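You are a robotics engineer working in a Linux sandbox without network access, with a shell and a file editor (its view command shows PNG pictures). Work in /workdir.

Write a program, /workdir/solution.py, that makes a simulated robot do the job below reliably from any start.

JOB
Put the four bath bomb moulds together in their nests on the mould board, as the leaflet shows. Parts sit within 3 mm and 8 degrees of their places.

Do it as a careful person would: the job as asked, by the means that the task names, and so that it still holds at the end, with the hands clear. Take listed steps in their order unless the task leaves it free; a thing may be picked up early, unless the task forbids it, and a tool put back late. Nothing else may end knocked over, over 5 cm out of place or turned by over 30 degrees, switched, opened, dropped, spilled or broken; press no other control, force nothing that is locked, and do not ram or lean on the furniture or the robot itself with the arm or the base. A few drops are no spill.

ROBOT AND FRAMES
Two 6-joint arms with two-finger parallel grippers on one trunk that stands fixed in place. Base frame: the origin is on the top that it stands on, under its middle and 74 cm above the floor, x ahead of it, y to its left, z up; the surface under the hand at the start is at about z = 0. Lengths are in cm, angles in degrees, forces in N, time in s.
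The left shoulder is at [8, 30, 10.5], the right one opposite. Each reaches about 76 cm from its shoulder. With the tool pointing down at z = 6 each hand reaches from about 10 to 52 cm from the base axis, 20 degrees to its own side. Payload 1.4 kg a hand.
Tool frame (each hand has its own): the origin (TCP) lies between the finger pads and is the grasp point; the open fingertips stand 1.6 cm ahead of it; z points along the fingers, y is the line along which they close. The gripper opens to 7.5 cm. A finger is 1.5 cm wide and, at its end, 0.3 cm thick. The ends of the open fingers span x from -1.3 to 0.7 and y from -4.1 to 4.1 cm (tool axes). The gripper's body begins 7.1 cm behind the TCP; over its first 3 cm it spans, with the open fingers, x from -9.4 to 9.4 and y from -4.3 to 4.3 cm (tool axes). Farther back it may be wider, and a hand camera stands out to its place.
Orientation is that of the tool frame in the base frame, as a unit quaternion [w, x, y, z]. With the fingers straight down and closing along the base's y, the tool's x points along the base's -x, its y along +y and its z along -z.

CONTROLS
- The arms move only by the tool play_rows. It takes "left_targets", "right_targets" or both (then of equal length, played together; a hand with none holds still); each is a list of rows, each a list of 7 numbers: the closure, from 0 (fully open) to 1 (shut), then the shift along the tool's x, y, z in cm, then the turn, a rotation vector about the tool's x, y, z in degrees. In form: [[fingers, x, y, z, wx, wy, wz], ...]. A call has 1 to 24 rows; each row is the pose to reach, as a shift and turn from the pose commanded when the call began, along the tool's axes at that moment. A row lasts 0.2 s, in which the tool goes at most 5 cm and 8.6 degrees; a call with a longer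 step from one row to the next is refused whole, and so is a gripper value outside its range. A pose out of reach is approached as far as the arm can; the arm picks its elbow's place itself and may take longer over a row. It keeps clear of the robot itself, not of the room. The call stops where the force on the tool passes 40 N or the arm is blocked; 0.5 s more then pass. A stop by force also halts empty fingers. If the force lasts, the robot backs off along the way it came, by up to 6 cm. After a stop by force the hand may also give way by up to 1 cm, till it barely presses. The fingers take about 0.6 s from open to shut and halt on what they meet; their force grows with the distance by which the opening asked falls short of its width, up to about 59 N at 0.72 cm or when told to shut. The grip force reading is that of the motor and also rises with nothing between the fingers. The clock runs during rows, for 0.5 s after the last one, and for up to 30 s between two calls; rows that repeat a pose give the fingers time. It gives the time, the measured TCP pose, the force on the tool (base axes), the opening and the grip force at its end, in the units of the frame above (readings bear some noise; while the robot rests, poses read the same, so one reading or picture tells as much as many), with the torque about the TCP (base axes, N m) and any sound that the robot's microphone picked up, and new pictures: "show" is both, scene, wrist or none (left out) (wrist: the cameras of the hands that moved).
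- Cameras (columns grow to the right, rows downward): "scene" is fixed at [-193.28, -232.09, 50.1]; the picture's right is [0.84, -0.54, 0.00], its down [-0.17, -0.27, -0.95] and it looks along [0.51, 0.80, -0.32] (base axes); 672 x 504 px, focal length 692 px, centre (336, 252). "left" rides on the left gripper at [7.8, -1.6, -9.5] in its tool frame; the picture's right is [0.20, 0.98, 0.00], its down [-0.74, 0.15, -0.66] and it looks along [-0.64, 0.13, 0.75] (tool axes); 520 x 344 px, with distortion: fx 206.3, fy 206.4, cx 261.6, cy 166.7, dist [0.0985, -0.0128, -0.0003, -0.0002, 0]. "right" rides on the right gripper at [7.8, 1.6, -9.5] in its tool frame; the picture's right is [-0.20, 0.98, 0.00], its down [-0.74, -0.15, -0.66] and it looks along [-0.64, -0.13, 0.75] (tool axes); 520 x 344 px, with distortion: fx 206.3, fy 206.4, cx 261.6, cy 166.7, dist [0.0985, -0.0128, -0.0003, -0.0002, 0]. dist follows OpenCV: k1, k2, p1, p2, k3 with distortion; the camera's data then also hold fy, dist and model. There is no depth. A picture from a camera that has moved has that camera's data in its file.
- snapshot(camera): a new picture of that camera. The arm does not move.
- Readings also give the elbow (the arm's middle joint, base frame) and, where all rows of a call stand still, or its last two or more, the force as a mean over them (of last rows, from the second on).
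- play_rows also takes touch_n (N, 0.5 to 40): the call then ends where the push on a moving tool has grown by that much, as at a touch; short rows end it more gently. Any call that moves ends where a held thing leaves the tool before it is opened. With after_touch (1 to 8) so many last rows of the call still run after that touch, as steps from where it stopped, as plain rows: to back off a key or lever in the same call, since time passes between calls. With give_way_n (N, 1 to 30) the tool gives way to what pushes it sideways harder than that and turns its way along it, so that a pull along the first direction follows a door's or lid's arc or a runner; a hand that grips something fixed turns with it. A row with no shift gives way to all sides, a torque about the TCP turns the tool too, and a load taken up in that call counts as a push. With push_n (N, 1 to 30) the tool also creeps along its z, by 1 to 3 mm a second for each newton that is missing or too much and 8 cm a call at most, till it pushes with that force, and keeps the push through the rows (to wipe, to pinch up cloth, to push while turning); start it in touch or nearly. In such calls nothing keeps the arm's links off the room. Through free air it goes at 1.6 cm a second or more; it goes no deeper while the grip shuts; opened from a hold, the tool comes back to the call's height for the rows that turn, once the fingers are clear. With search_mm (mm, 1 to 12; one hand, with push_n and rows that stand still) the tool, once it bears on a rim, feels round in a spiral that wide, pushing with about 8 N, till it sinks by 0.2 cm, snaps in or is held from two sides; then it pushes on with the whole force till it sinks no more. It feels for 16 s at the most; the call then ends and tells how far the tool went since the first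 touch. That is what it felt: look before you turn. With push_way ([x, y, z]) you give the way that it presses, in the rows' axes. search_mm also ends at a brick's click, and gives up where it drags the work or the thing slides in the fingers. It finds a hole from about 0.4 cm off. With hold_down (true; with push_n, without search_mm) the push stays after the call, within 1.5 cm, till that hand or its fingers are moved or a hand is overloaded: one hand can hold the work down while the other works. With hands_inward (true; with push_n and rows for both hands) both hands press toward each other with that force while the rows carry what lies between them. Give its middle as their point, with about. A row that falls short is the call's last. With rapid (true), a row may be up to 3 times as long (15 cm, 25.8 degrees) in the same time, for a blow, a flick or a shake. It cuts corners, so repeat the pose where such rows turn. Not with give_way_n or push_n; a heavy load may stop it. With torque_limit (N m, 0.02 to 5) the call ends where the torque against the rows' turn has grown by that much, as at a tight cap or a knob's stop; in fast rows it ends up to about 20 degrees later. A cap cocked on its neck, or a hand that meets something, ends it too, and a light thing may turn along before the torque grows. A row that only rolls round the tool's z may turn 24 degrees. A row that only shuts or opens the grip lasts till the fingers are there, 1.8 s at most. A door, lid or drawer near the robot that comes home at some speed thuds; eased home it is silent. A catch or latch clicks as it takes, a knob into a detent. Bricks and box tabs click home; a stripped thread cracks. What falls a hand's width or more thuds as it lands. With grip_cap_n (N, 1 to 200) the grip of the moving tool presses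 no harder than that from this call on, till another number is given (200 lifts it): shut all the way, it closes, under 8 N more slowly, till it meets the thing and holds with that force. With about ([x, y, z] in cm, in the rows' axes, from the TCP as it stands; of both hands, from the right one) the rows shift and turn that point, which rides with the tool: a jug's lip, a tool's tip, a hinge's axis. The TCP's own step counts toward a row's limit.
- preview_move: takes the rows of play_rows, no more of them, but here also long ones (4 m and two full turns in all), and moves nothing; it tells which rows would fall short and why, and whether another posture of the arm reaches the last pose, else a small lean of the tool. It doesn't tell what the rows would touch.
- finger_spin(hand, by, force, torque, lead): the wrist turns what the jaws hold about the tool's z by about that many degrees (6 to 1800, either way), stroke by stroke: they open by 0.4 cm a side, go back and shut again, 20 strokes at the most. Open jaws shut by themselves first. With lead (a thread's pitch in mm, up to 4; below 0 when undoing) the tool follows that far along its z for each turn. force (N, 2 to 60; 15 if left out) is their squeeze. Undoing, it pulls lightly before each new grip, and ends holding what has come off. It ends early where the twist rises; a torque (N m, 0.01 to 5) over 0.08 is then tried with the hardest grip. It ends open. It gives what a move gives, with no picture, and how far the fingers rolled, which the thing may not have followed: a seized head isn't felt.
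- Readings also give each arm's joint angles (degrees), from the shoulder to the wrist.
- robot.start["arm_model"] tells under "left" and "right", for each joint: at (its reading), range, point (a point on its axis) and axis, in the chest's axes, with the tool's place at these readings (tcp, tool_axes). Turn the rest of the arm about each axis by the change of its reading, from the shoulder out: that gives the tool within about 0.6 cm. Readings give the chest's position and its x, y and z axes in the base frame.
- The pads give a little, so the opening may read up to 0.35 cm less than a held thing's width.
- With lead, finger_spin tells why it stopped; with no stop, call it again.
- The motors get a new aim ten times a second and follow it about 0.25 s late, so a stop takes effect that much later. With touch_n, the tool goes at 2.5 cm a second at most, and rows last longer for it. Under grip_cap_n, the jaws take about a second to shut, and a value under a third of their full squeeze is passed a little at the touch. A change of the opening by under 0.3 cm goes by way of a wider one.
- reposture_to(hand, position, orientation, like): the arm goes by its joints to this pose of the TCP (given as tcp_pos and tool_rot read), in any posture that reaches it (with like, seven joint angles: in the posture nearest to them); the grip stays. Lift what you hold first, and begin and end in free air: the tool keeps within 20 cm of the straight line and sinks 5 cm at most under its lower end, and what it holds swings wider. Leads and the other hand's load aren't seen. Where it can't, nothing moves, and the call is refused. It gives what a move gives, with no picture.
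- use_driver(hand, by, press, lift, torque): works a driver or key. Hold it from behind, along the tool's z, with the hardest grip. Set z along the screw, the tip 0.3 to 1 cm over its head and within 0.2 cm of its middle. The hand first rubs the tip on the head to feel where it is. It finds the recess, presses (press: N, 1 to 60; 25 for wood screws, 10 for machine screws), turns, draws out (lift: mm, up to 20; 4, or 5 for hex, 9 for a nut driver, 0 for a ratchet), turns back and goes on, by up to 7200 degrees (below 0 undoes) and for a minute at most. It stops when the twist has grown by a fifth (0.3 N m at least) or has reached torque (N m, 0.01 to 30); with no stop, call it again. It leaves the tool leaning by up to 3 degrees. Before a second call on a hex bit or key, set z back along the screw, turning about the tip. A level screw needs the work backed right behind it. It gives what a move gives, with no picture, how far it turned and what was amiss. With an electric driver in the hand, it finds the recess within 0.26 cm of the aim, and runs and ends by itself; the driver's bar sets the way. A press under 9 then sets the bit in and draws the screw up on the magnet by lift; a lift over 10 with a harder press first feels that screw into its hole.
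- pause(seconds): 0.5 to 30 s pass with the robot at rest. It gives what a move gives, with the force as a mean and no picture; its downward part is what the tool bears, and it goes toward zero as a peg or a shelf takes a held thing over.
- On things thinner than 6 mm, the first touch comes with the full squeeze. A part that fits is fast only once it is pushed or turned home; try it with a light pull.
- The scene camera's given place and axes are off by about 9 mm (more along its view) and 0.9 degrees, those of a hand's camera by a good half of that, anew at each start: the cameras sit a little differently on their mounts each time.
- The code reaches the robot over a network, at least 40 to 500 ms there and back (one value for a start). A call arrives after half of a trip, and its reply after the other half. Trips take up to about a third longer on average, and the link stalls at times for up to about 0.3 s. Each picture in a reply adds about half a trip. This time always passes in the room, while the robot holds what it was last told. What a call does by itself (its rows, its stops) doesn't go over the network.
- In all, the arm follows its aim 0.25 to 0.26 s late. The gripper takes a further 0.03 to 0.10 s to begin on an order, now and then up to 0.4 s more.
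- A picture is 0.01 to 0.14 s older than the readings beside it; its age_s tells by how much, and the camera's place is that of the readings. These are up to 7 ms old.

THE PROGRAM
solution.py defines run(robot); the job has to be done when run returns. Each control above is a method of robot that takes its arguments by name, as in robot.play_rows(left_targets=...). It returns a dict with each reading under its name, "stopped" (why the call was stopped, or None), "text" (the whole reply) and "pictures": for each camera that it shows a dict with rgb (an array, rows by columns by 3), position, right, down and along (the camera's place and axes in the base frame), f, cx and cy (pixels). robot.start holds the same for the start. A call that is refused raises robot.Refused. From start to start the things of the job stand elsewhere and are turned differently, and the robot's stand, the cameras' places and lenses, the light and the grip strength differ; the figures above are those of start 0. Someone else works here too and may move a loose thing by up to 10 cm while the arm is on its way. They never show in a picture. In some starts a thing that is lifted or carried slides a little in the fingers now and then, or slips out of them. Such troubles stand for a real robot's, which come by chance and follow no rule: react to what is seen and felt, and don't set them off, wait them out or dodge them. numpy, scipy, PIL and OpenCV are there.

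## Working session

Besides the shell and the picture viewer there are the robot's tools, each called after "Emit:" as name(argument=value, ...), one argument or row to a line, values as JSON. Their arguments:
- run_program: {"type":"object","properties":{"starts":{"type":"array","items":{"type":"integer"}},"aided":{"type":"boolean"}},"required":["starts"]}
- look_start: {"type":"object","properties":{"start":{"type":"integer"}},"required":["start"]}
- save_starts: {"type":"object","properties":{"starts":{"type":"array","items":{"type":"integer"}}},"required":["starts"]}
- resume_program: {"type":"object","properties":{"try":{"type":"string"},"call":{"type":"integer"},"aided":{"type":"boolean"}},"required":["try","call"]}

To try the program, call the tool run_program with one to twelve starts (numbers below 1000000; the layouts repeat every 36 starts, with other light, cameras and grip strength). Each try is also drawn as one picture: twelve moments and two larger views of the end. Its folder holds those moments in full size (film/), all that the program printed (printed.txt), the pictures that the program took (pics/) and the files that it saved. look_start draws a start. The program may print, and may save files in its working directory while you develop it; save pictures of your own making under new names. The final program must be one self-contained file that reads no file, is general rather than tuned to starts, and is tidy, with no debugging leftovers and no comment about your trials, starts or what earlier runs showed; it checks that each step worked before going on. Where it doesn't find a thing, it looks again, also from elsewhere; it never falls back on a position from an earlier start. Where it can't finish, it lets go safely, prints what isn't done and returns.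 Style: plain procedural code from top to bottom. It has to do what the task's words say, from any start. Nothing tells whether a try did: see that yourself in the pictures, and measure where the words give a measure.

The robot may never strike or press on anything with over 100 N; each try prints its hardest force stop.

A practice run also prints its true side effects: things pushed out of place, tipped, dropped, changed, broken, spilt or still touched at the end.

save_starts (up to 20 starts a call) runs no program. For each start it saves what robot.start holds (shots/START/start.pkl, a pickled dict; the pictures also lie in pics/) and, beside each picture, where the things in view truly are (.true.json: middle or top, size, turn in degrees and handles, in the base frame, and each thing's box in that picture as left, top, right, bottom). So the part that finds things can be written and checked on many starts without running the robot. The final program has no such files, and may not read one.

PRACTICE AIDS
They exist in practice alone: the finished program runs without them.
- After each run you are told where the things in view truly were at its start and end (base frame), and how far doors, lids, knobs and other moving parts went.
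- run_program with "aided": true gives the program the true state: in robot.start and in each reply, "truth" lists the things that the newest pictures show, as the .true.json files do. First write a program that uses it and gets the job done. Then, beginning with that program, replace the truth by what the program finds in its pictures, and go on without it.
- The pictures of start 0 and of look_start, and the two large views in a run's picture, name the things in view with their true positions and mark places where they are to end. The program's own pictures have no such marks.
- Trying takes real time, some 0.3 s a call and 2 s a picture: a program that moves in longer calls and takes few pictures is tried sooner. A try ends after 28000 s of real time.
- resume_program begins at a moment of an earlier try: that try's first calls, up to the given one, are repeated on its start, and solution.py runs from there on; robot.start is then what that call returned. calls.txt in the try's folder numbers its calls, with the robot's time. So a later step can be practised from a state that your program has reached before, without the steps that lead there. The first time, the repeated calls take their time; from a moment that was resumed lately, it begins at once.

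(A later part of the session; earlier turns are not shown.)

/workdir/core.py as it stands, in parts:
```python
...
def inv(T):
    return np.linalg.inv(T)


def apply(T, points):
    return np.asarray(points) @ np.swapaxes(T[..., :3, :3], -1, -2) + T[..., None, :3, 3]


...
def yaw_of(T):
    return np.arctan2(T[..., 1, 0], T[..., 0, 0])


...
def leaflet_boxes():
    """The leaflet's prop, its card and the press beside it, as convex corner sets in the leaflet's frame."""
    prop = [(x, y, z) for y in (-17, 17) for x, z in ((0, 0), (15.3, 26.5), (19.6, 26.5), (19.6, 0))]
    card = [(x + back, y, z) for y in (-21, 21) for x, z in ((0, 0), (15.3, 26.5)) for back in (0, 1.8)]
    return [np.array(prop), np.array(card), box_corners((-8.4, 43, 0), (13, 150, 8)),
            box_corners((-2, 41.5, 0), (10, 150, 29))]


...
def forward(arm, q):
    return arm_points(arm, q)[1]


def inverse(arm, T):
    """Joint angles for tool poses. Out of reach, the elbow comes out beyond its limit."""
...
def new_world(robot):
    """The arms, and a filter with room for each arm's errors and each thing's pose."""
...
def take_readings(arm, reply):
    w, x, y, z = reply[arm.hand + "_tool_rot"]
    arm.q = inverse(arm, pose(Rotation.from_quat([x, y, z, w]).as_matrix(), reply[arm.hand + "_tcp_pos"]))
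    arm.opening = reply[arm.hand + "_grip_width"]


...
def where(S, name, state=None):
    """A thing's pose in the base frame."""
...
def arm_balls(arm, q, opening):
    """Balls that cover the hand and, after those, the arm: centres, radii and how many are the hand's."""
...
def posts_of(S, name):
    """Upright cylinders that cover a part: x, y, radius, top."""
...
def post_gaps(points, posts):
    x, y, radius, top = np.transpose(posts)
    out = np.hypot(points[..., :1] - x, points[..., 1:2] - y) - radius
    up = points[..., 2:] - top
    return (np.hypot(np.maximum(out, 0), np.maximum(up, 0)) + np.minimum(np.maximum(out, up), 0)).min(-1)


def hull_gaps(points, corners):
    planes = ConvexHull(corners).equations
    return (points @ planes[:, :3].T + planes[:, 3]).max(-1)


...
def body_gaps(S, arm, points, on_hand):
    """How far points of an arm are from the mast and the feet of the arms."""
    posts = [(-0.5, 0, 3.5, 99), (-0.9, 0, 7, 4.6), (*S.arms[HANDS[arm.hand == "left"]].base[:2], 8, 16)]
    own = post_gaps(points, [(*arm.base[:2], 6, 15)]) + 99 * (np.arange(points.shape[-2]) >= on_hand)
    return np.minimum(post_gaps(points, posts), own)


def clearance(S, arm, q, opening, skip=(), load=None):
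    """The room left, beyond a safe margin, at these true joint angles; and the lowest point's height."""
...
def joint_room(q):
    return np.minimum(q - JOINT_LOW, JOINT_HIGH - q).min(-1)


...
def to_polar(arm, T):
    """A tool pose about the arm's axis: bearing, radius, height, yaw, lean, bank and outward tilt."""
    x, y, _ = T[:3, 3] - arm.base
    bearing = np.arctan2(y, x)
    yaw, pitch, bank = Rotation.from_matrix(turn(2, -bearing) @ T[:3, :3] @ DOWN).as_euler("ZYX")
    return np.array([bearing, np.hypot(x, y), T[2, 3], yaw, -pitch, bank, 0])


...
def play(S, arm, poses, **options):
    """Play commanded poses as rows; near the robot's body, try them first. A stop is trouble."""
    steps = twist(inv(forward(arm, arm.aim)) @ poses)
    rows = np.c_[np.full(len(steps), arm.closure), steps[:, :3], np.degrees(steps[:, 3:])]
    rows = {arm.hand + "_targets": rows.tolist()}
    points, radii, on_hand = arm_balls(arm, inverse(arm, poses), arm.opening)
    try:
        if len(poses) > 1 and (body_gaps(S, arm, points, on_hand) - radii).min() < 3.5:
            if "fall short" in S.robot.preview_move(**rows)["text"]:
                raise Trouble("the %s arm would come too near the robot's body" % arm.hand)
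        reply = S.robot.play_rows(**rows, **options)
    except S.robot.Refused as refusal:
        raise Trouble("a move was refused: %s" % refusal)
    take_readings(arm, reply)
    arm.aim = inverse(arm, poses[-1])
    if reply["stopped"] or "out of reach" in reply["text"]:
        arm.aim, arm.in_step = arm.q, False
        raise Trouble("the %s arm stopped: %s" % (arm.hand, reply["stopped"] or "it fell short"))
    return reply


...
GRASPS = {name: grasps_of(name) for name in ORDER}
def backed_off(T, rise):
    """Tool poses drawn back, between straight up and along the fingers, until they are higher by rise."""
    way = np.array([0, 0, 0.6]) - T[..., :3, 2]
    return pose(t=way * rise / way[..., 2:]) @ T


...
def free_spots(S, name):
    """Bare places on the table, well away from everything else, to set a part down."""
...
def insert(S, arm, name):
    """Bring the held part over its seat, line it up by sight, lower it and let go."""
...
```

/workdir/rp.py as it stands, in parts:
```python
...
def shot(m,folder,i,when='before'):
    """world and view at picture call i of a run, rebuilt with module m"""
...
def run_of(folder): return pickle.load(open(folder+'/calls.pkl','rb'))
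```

View /workdir/tmp/m.png

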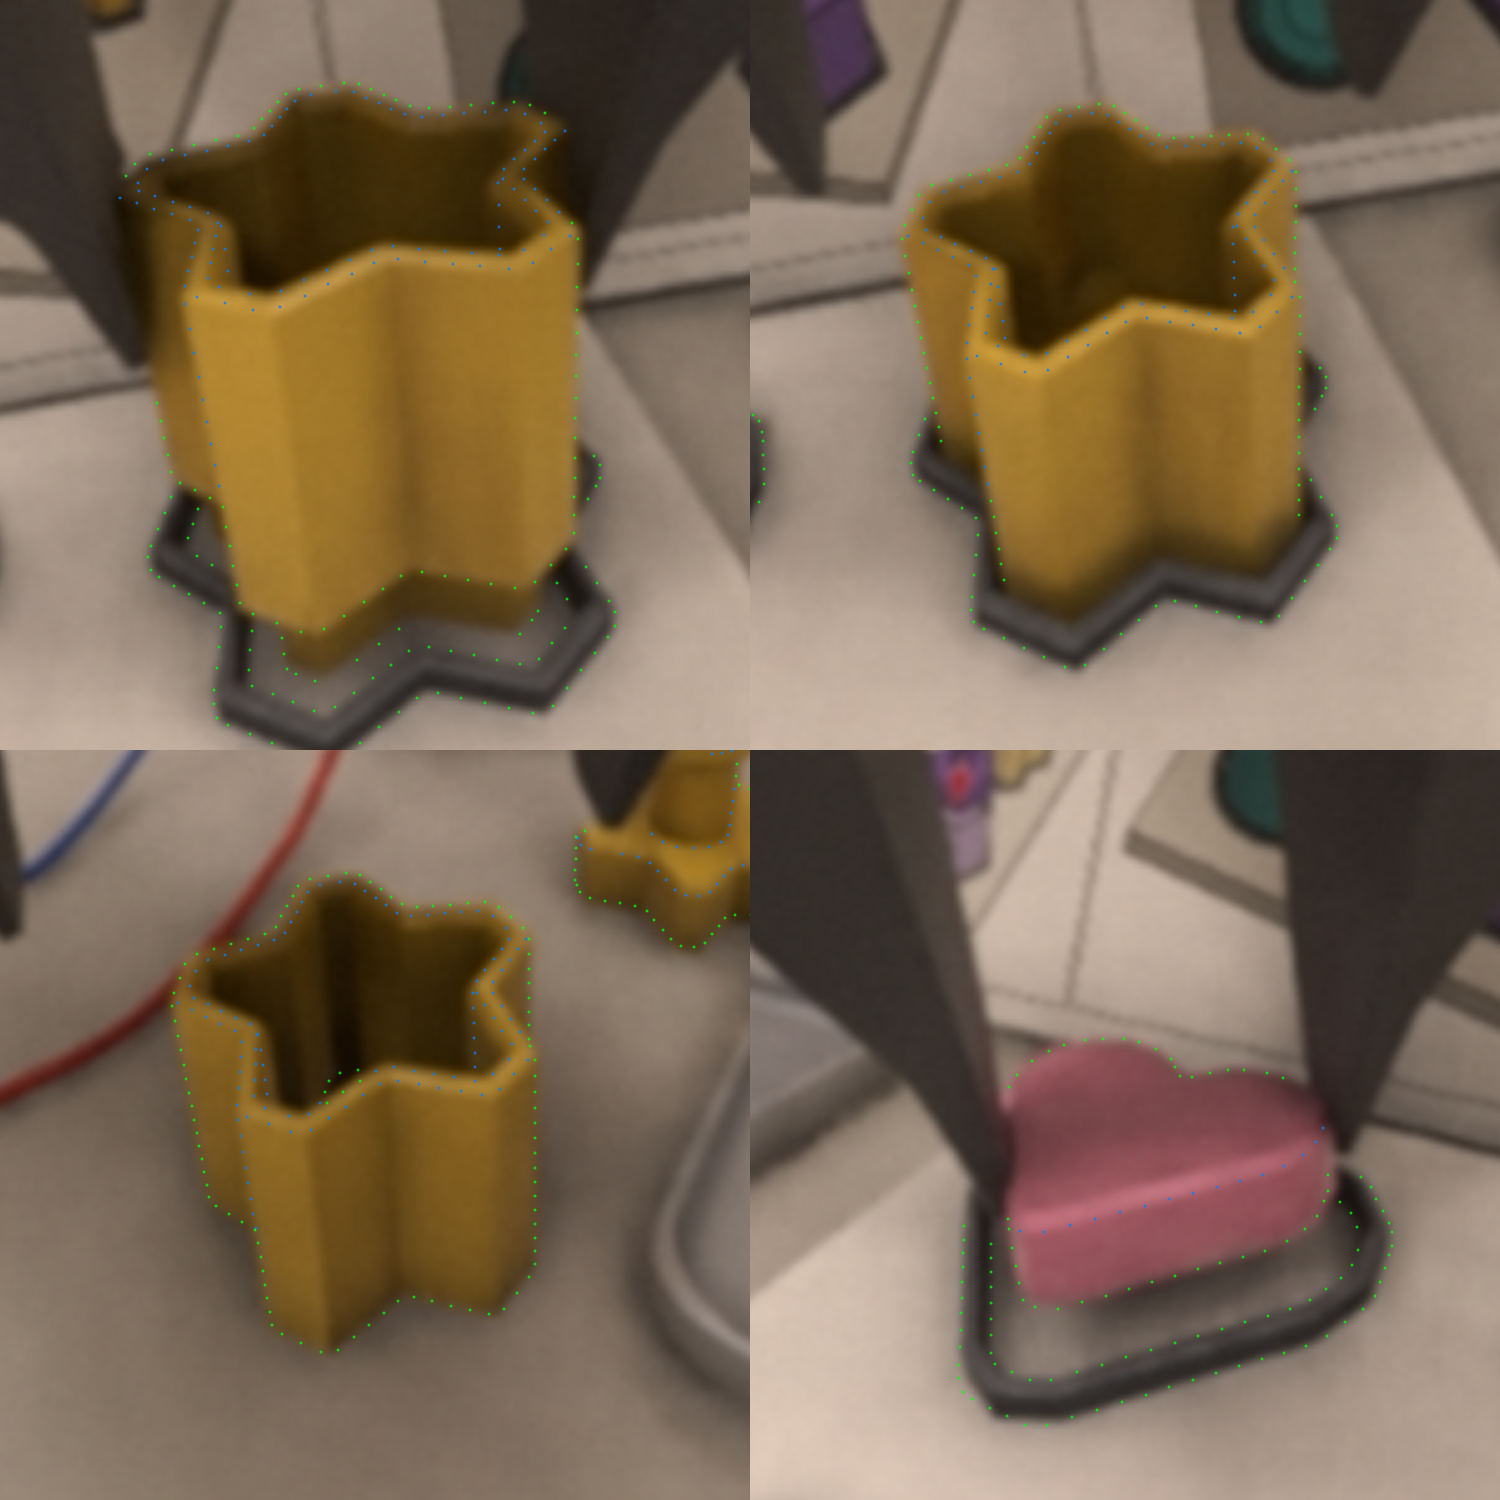

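```bash
cd /workdir && export OMP_NUM_THREADS=1 OPENBLAS_NUM_THREADS=1 && cat > tmp/sv.py <<'E'
import sys;sys.path.insert(0,'/workdir')
import core as m,rp,numpy as np
np.set_printoptions(precision=2,suppress=True,linewidth=220,floatmode='fixed',sign=' ')
f=sys.argv[1];D=rp.run_of(f);a,b=int(sys.argv[2]),int(sys.argv[3]);name=sys.argv[4]
S,v=rp.shot(m,f,min(k for k in D['shots'] if k>=a));h=v.arm.hand;arm=S.arms[h];pq=pa=pT=pV=None
for i in range(a,b+1):
    n,k,r=D['calls'][i-1]
    if n!='play_rows': continue
    m.take_readings(arm,r);q=arm.q;aim=D['calls'][i][2]['aim'][h];T=m.forward(arm,q)[:3,3]
    s=''
    if i in D['shots']:
        S2,v=rp.shot(m,f,i,'after');V=(m.inv(m.where(S2,'board'))@m.where(S2,name))[:3,3];V=m.where(S2,'board')[:3,:3]@V
        t=v.truth.get(name.replace(' ',' mould '))
        if pV is not None: s='LOOK dread %s dvis %s dtrue %s'%(T-pL,V-pV,np.subtract(t['centre'],pt))
        pV,pL,pt=V,T,t['centre']
    if pq is not None: print(i,len(k[h+'_targets']),'daim',np.degrees(aim-pa),'dq',np.degrees(q-pq),s or 'lag %s'%np.degrees(aim-q))
    pq,pa=q,aim
E
python3 tmp/sv.py runs/011_start20 108 162 "heart base"
```

```text
109 7 daim [-0.58  1.40  6.58 -8.01 -0.54 -0.62] dq [-0.59  0.90  6.17 -7.27 -0.75 -0.80] lag [-0.19  0.02  0.47 -0.50 -0.06 -0.14]
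110 2 daim [ 0.34  0.49  0.41 -0.35  1.01  0.98] dq [ 0.24  0.27  0.72 -0.79  0.49  0.32] lag [-0.09  0.25  0.16 -0.06  0.46  0.52]
111 1 daim [ 0.00  0.00  0.00  0.00  0.00  0.00] dq [ 0.00  0.00  0.00  0.00  0.00  0.00] LOOK dread [-0.11 -0.33 -3.55] dvis [-0.02 -0.45 -3.63] dtrue [ 0.00 -0.50 -3.50]
112 3 daim [ 0.12  0.79  0.87 -1.29  0.26  0.48] dq [ 0.14  0.69  1.04 -1.23  0.35  0.68] lag [-0.11  0.35 -0.00 -0.12  0.37  0.31]
113 2 daim [-0.02  0.10 -0.36 -0.06 -0.49 -0.60] dq [-0.11  0.30  0.01 -0.17  0.01 -0.03] lag [-0.02  0.16 -0.37 -0.01 -0.13 -0.26]
114 2 daim [ 0.09 -0.39 -0.17  0.51 -0.10 -0.17] dq [ 0.05 -0.01 -0.27  0.28 -0.02 -0.05] lag [ 0.02 -0.23 -0.27  0.22 -0.21 -0.38]
115 1 daim [-0.00  0.00  0.00  0.00  0.00  0.00] dq [-0.02 -0.01  0.01  0.00  0.01  0.02] LOOK dread [-0.07  0.07 -0.85] dvis [-0.12  0.08 -0.89] dtrue [-0.10  0.10 -0.90]
116 2 daim [-0.21 -0.06 -0.13  0.06  0.53  0.61] dq [-0.09  0.02 -0.12  0.11  0.03  0.09] lag [-0.08 -0.29 -0.30  0.17  0.29  0.13]
117 2 daim [ 0.20 -0.08 -0.01 -0.05  0.10  0.13] dq [ 0.10 -0.05 -0.18  0.21  0.25  0.16] lag [ 0.03 -0.32 -0.13 -0.09  0.14  0.10]
118 2 daim [-0.22 -0.02  0.37 -0.66 -0.55 -0.03] dq [-0.08 -0.16  0.35 -0.96 -0.24  0.06] lag [-0.11 -0.18 -0.10  0.20 -0.17  0.00]
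119 1 daim [ 0.00 -0.00  0.00  0.00  0.00  0.00] dq [ 0.00  0.00  0.00  0.00  0.00  0.00] LOOK dread [ 0.27  0.06  0.14] dvis [ 0.29  0.12  0.13] dtrue [ 0.30  0.10  0.20]
120 2 daim [-0.10  0.37 -0.42  1.16  0.65  0.13] dq [-0.08  0.04 -0.15  1.38  0.17 -0.05] lag [-0.13  0.15 -0.38 -0.02  0.32  0.18]
121 2 daim [-0.02  0.13 -0.08 -1.02  0.08  0.18] dq [-0.06  0.22 -0.37 -0.68  0.23  0.05] lag [-0.08  0.06 -0.09 -0.36  0.17  0.32]
122 2 daim [ 0.21 -0.29  0.49  0.06 -0.55  0.13] dq [ 0.17 -0.13  0.52 -0.49 -0.23  0.24] lag [-0.04 -0.09 -0.12  0.19 -0.15  0.21]
123 1 daim [ 0.00  0.00  0.00  0.00  0.00  0.00] dq [ 0.00  0.00  0.00  0.00  0.00  0.00] LOOK dread [-0.11 -0.00 -0.09] dvis [-0.13 -0.04 -0.06] dtrue [-0.20 -0.10 -0.10]
124 2 daim [-0.27  0.33 -0.47  0.95  0.59  0.05] dq [-0.04  0.04 -0.29  0.95  0.00 -0.11] lag [-0.28  0.19 -0.30  0.19  0.43  0.38]
125 2 daim [-0.07  0.09  0.01 -0.80  0.18  0.16] dq [-0.28  0.22 -0.43 -0.11  0.47  0.47] lag [-0.07  0.07  0.14 -0.50  0.14  0.06]
126 2 daim [ 0.36 -0.33  0.64 -0.29 -0.69 -0.71] dq [ 0.26 -0.08  0.76 -0.71 -0.47 -0.44] lag [ 0.03 -0.18  0.03 -0.09 -0.08 -0.20]
127 1 daim [-0.00 -0.00 -0.00  0.00  0.00  0.00] dq [ 0.00  0.00  0.00  0.00  0.00  0.00] LOOK dread [-0.08 -0.06 -0.13] dvis [-0.06 -0.09 -0.14] dtrue [ 0.00  0.00 -0.20]
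128 2 daim [-0.01 -0.02 -0.59  0.95  0.65  0.68] dq [ 0.06 -0.01 -0.12  0.71  0.27  0.16] lag [-0.04 -0.19 -0.44  0.15  0.30  0.32]
129 2 daim [-0.23 -0.00 -0.27 -0.56 -0.02  0.12] dq [-0.16 -0.00 -0.58 -0.08  0.08  0.40] lag [-0.10 -0.19 -0.14 -0.33  0.20  0.03]
130 2 daim [ 0.26 -0.00  0.51 -0.08 -0.50 -0.69] dq [ 0.19 -0.05  0.14 -0.13 -0.14 -0.58] lag [-0.03 -0.14  0.23 -0.29 -0.16 -0.08]
131 1 daim [ 0.00  0.00  0.00 -0.00  0.00 -0.00] dq [-0.05 -0.04  0.03  0.00  0.03  0.09] LOOK dread [ 0.05  0.11  0.29] dvis [ 0.03  0.16  0.30] dtrue [ 0.00  0.10  0.30]
132 1 daim [ 0.00  0.00  0.00  0.00 -0.00 -0.00] dq [ 0.00  0.11 -0.15  0.17 -0.01 -0.03] lag [ 0.02 -0.20  0.35 -0.47 -0.19 -0.14]
133 6 daim [ 0.00 -1.50 -5.42  7.12 -0.00 -0.00] dq [ 0.01 -1.44 -4.63  6.28 -0.01 -0.10] lag [ 0.01 -0.27 -0.44  0.37 -0.18 -0.04]
134 3 daim [-0.13 -0.38 -2.86  3.44  0.23  0.49] dq [-0.15 -0.41 -3.10  3.77  0.05  0.12] lag [ 0.03 -0.24 -0.20  0.04 -0.00  0.33]
135 1 daim [ 0.00  0.00  0.00 -0.00  0.00  0.00] dq [ 0.09 -0.04  0.10 -0.07 -0.03 -0.09] LOOK dread [-0.10 -0.07  4.19] dvis [-0.19 -0.07  4.29] dtrue [-0.20  0.00  4.20]
136 7 daim [-0.10  1.68  6.74 -8.62 -0.04  0.23] dq [-0.03  1.04  6.44 -8.40  0.04  0.30] lag [-0.12  0.44  0.00 -0.11 -0.05  0.34]
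137 2 daim [-0.07  0.44  0.10  0.58 -0.08 -0.08] dq [-0.10  0.58  0.30  0.30 -0.08 -0.04] lag [-0.09  0.29 -0.20  0.18 -0.05  0.30]
138 2 daim [ 0.03 -0.35 -0.41 -0.52  0.00 -0.04] dq [-0.02  0.08 -0.28 -0.15 -0.11  0.05] lag [-0.04 -0.13 -0.33 -0.19  0.06  0.21]
139 1 daim [ 0.00  0.00  0.00 -0.00 -0.00  0.00] dq [ 0.09  0.02 -0.05  0.03 -0.02  0.02] LOOK dread [ 0.11 -0.07 -3.63] dvis [ 0.12 -0.04 -3.69] dtrue [ 0.10 -0.10 -3.60]
140 3 daim [-0.18  0.46  1.65 -1.89  0.33  0.11] dq [-0.07 -0.00  1.34 -2.04 -0.01 -0.05] lag [-0.25  0.32  0.03 -0.07  0.43  0.35]
141 2 daim [-0.12  0.27  0.12  0.55  0.35  0.16] dq [-0.19  0.34  0.28  0.32  0.59  0.38] lag [-0.17  0.24 -0.13  0.16  0.18  0.13]
142 2 daim [ 0.24 -0.28 -0.36 -0.57 -0.64 -0.62] dq [ 0.13  0.04 -0.14 -0.27 -0.46 -0.45] lag [-0.07 -0.08 -0.35 -0.15 -0.00 -0.04]
143 1 daim [ 0.00  0.00  0.00  0.00  0.00  0.00] dq [-0.01  0.02 -0.02  0.00  0.00  0.01] LOOK dread [ 0.01 -0.04 -0.80] dvis [ 0.05 -0.07 -0.83] dtrue [ 0.10 -0.10 -0.80]
144 2 daim [-0.01 -0.16 -0.03  0.53  0.67  0.60] dq [-0.03 -0.01 -0.03  0.17  0.30  0.36] lag [-0.03 -0.25 -0.33  0.21  0.37  0.20]
145 2 daim [ 0.03 -0.15 -0.00 -0.04 -0.03 -0.56] dq [-0.03 -0.02 -0.05  0.06  0.19 -0.26] lag [ 0.02 -0.38 -0.28  0.11  0.15 -0.10]
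146 2 daim [ 0.06 -0.13  0.25 -0.49 -0.62  0.50] dq [ 0.10 -0.17 -0.09 -0.18 -0.48  0.10] lag [-0.01 -0.34  0.07 -0.20  0.00  0.30]
147 1 daim [ 0.00  0.00 -0.00  0.00  0.00  0.00] dq [ 0.00 -0.01 -0.02  0.02  0.00  0.00] LOOK dread [ 0.09  0.05  0.21] dvis [ 0.10  0.05  0.19] dtrue [ 0.10  0.10  0.20]
148 2 daim [-0.02  0.26  0.09  0.55  0.68  0.14] dq [-0.02 -0.10  0.18 -0.10  0.38  0.11] lag [-0.01  0.03 -0.01  0.43  0.31  0.33]
149 2 daim [ 0.01  0.16 -0.29  0.25 -0.50  0.03] dq [ 0.04  0.03  0.02  0.20 -0.36 -0.00] lag [-0.04  0.17 -0.32  0.48  0.17  0.37]
150 2 daim [-0.20  0.13 -0.11  0.05  0.66  0.04] dq [-0.14  0.09 -0.15  0.41  0.53  0.19] lag [-0.10  0.21 -0.29  0.11  0.30  0.22]
151 1 daim [ 0.00 -0.00  0.00  0.00  0.00 -0.00] dq [-0.02  0.02  0.00 -0.02  0.01  0.02] LOOK dread [-0.24 -0.05 -0.08] dvis [-0.29 -0.03 -0.03] dtrue [-0.30  0.00  0.00]
152 2 daim [ 0.00  0.07  0.29 -0.84 -0.49 -0.07] dq [ 0.09  0.33 -0.14 -0.42 -0.38 -0.05] lag [-0.16 -0.07  0.14 -0.29  0.17  0.18]
153 2 daim [-0.09 -0.46  0.23 -0.02  0.69 -0.02] dq [ 0.10 -0.14  0.32 -0.33  0.33 -0.01] lag [-0.34 -0.40  0.05  0.03  0.53  0.17]
154 2 daim [-0.18 -0.13 -0.29  0.71 -0.04 -0.01] dq [-0.32 -0.38  0.09  0.66  0.19  0.05] lag [-0.21 -0.15 -0.33  0.08  0.30  0.11]
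155 1 daim [ 0.00 -0.00  0.00 -0.00 -0.00  0.00] dq [-0.01  0.01 -0.04  0.03  0.00  0.01] LOOK dread [-0.06 -0.07 -0.01] dvis [-0.06 -0.02 -0.02] dtrue [ 0.00  0.00 -0.10]
156 2 daim [ 0.21  0.43 -0.17 -0.68 -0.56  0.05] dq [ 0.24  0.10 -0.30 -0.50 -0.42 -0.07] lag [-0.24  0.18 -0.17 -0.12  0.16  0.23]
157 2 daim [-0.36  0.13  0.33  0.62  0.66  0.12] dq [-0.33  0.17  0.16  0.38  0.42  0.01] lag [-0.26  0.14 -0.01  0.12  0.40  0.33]
158 2 daim [ 0.30 -0.04 -0.04 -0.56 -0.56  0.11] dq [ 0.18  0.10 -0.23  0.14 -0.20  0.37] lag [-0.14  0.00  0.19 -0.58  0.03  0.07]
159 1 daim [ 0.00  0.00 -0.00  0.00  0.00 -0.00] dq [ 0.00  0.00  0.00  0.00  0.00  0.00] LOOK dread [ 0.16  0.04 -0.04] dvis [ 0.16 -0.02 -0.06] dtrue [ 0.10 -0.10  0.00]
160 3 daim [ 0.09  0.47  1.29 -1.96 -0.01 -0.52] dq [ 0.08  0.15  1.28 -2.18 -0.01 -0.58] lag [-0.14  0.33  0.20 -0.35  0.03  0.12]
161 2 daim [ 0.00  0.33  0.01  0.63 -0.00  0.85] dq [-0.02  0.23  0.27 -0.09 -0.00  0.63] lag [-0.12  0.42 -0.05  0.37  0.03  0.34]
162 1 daim [-0.00  0.00  0.00  0.00  0.00  0.00] dq [-0.02  0.18 -0.24  0.29  0.02  0.03] LOOK dread [ 0.03  0.04 -0.82] dvis [ 0.07 -0.01 -0.81] dtrue [ 0.10  0.00 -0.80]
```

```bash
cd /workdir && export OMP_NUM_THREADS=1 OPENBLAS_NUM_THREADS=1 && cat > tmp/sv2.py <<'E'
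import sys;sys.path.insert(0,'/workdir')
import core as m,rp,numpy as np
np.set_printoptions(precision=2,suppress=True,linewidth=220,floatmode='fixed',sign=' ')
f='runs/011_start20';D=rp.run_of(f);S=m.new_world(m.Record(start=D['start']));h='right';arm=S.arms[h];R=[];pq=None
for i in range(64,len(D['calls'])):
    n,k,r=D['calls'][i-1]
    if n!='play_rows' or h+'_targets' not in k: continue
    m.take_readings(arm,r);q=arm.q;aim=D['calls'][i][2]['aim'][h]
    if pq is not None and 1<len(k[h+'_targets'])<5 and np.degrees(abs(aim-pq)).max()<3: R.append(np.degrees([aim-pq,aim-q,aim-pa,pa-pq]))
    pq,pa=q,aim
R=np.array(R);print(len(R))
bins=[-3,-1,-.6,-.4,-.25,-.1,.1,.25,.4,.6,1,3]
for j in range(6):
    print('j',j)
    e,l=R[:,0,j],R[:,1,j]
    print('  e  ',np.array([e[(e>a)&(e<=b)].mean() if ((e>a)&(e<=b)).sum()>1 else 9 for a,b in zip(bins,bins[1:])]))
    print('  lag',np.array([l[(e>a)&(e<=b)].mean() if ((e>a)&(e<=b)).sum()>1 else 9 for a,b in zip(bins,bins[1:])]))
    print('  sd ',np.array([l[(e>a)&(e<=b)].std() if ((e>a)&(e<=b)).sum()>1 else 9 for a,b in zip(bins,bins[1:])]))
E
python3 tmp/sv2.py
```

```text
179
j 0
  e   [ 9.00  9.00 -0.49 -0.30 -0.18  0.01  0.16  0.29  0.45  9.00  9.00]
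  lag [ 9.00  9.00 -0.21 -0.16 -0.11 -0.04  0.03  0.03  0.07  9.00  9.00]
  sd  [ 9.00  9.00  0.09  0.08  0.08  0.08  0.08  0.07  0.15  9.00  9.00]
j 1
  e   [-2.38  9.00 -0.48 -0.33 -0.18  0.00  0.18  0.32  0.51  0.79  1.41]
  lag [-0.71  9.00 -0.31 -0.24 -0.15  0.00  0.12  0.22  0.32  0.37  1.12]
  sd  [ 0.14  9.00  0.10  0.06  0.08  0.09  0.07  0.13  0.12  0.24  0.64]
j 2
  e   [-1.53 -0.74 -0.49 -0.34 -0.18 -0.01  0.16  0.35  0.46  0.79  1.38]
  lag [-0.13 -0.46 -0.29 -0.28 -0.19 -0.05 -0.04  0.06  0.13  0.28  0.24]
  sd  [ 0.20  0.19  0.23  0.15  0.11  0.10  0.12  0.31  0.25  0.31  0.43]
j 3
  e   [-1.89 -0.72 -0.47 -0.32 -0.18 -0.05  0.17  0.32  0.48  0.73  1.19]
  lag [-0.71 -0.20 -0.21 -0.15 -0.12 -0.07  0.08  0.12  0.18  0.21  0.10]
  sd  [ 0.76  0.24  0.18  0.17  0.13  0.08  0.14  0.21  0.11  0.20  0.14]
j 4
  e   [ 9.00 -0.76 -0.49 -0.31 -0.16 -0.00  0.17  0.32  0.47  0.76  9.00]
  lag [ 9.00 -0.21 -0.14 -0.12 -0.04  0.02  0.15  0.23  0.30  0.37  9.00]
  sd  [ 9.00  0.09  0.13  0.11  0.12  0.10  0.12  0.08  0.13  0.19  9.00]
j 5
  e   [-1.20 -0.66 -0.48 -0.31 -0.18 -0.02  0.17  0.33  0.50  0.73  1.43]
  lag [ 0.01 -0.12 -0.12 -0.07 -0.02 -0.00  0.17  0.24  0.24  0.33  0.50]
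  sd  [ 0.08  0.07  0.14  0.12  0.09  0.07  0.09  0.10  0.15  0.15  0.08]
```

```bash
cd /workdir && export OMP_NUM_THREADS=1 OPENBLAS_NUM_THREADS=1 && cat > dg.py <<'E'
import core as m,numpy as np
np.set_printoptions(precision=1,suppress=True,linewidth=200)
def diag(S,n,top=4):
    g=m.GRASPS[n];W=m.where(S,n);print(n,W[:3,3],np.degrees(m.yaw_of(W)),'rel leaflet',(m.inv(S.leaflet)@W)[:2,3])
    rows=[]
    for h,arm in S.arms.items():
        P=W@g.poses;op=g.openings
        TT=np.stack([P,m.backed_off(P,g.depth+2.5)]);q=m.inverse(arm,TT);room=np.degrees(m.joint_room(q-S.state[arm.slot][:6]))
        gap=m.clearance(S,arm,q,op,[n])[0]
        sc=np.minimum((room-1)/3,gap).min(0);print(h,(sc>0).sum())
        for k in np.argsort(-sc)[:top]:
            j=gap[:,k].argmin();pts,r,nh=m.arm_balls(arm,q[j,k],op[k])
            c={'body':m.body_gaps(S,arm,pts,nh)-r+.3,'floor':pts[:,2]-1-r+9*(r==0)*(np.arange(len(r))%16<2)}
            for i,b in enumerate(m.leaflet_boxes()): c['leaf%d'%i]=(m.hull_gaps(pts,m.apply(S.leaflet,b))-r)/2-.15
            c['wall']=S.leaflet[0,3]+22-pts[:,0]-r
            for o in m.ORDER:
                if o!=n and o in S.things: c[o]=m.post_gaps(pts,m.posts_of(S,o))-.5-r
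            w=min(c,key=lambda w:c[w].min())
            rows.append((sc[k],'   %s room %s (j%d) gap %s %s pt%d pol %s cost %.1f'%(h,room[:,k],np.minimum(q-m.JOINT_LOW,m.JOINT_HIGH-q)[:,k].min(0).argmin(),gap[:,k],w,c[w].argmin(),m.to_polar(arm,P[k])[1:6]*[1,1,57.3,57.3,57.3],g.costs[k])))
    for r in sorted(rows)[::-1][:top]: print(r[1])
E
python3 - <<'E'
import core as m,rp,dg,numpy as np
f='runs/011_start9';D=rp.run_of(f);S,v=rp.shot(m,f,117,'after');S.views=[rp.shot(m,f,k,'after')[1] for k in D['shots'] if k<80]
dg.diag(S,'heart base',8)
sp=m.free_spots(S,'heart base');print(sp)
for n in S.things: print(n,m.where(S,n)[:3,3])
E
```

```text
heart base [14.2 32.2 -0.1] -107.37293914871239 rel leaflet [-28.4  31.2]
left 0
right 0
   left room [25.1 16. ] (j3) gap [-0.   0.6] floor pt3 pol [  9.3   2.1 -76.7 -19.8  -8.5] cost 3.5
   left room [25.1 15.2] (j3) gap [-0.1  0.4] body pt2 pol [  9.    2.1  73.  -35.    0. ] cost 5.4
   left room [23.4 13.9] (j3) gap [-0.1  0.8] body pt0 pol [  8.8   2.1  54.5 -35.    0. ] cost 4.8
   left room [25.3 17.2] (j3) gap [-0.1  0.4] body pt0 pol [  8.7   2.2  56.1 -20.    0. ] cost 3.2
   left room [25.  15.7] (j3) gap [-0.1  0.6] body pt0 pol [  8.8   2.1  55.2 -28.    0. ] cost 4.0
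   left room [21.2 17.9] (j3) gap [-0.1 -0.1] body pt6 pol [ 8.1  2.1 40.2 -0.   8. ] cost 3.9
   left room [23.2 17.9] (j3) gap [-0.2  0.1] body pt0 pol [  8.5   2.1  52.5 -19.8  -8.5] cost 4.5
   left room [24.4 17. ] (j3) gap [-0.3  0.2] body pt0 pol [ 8.7  2.1 59.2 -9.9  8.1] cost 3.7
[[ 14.5  11.4   0. ]
 [ 32.5 -17.1   0. ]
 [ 28.  -17.1   0. ]
 [ 28.   20.4   0. ]
 [ 17.5   8.4   0. ]
 [ 17.5  14.4   0. ]
 [ 37.  -17.1   0. ]
 [ 32.5  20.4   0. ]
 [ 14.5   5.4   0. ]
 [ 37.   20.4   0. ]
 [ 17.5 -18.6   0. ]
 [ 20.5   5.4   0. ]
 [ 28.   24.9   0. ]
 [ 28.  -21.6   0. ]
 [ 14.5  17.4   0. ]]
board [34.2  1.7 -0. ]
star plunger [30.8 41.   0.2]
hexagon plunger [35.3 29.1  0.7]
heart plunger [ 13.  -11.5   0.4]
round plunger [16.5 -3.1  0.3]
star sleeve [51.4 31.1  0. ]
heart sleeve [ 28.8 -29.8   0.1]
star base [38.4 -2.6  1.4]
hexagon cup [ 33.2 -41.1   0.4]
heart base [14.2 32.2 -0.1]
round cup [25.5 32.9  0.7]
```

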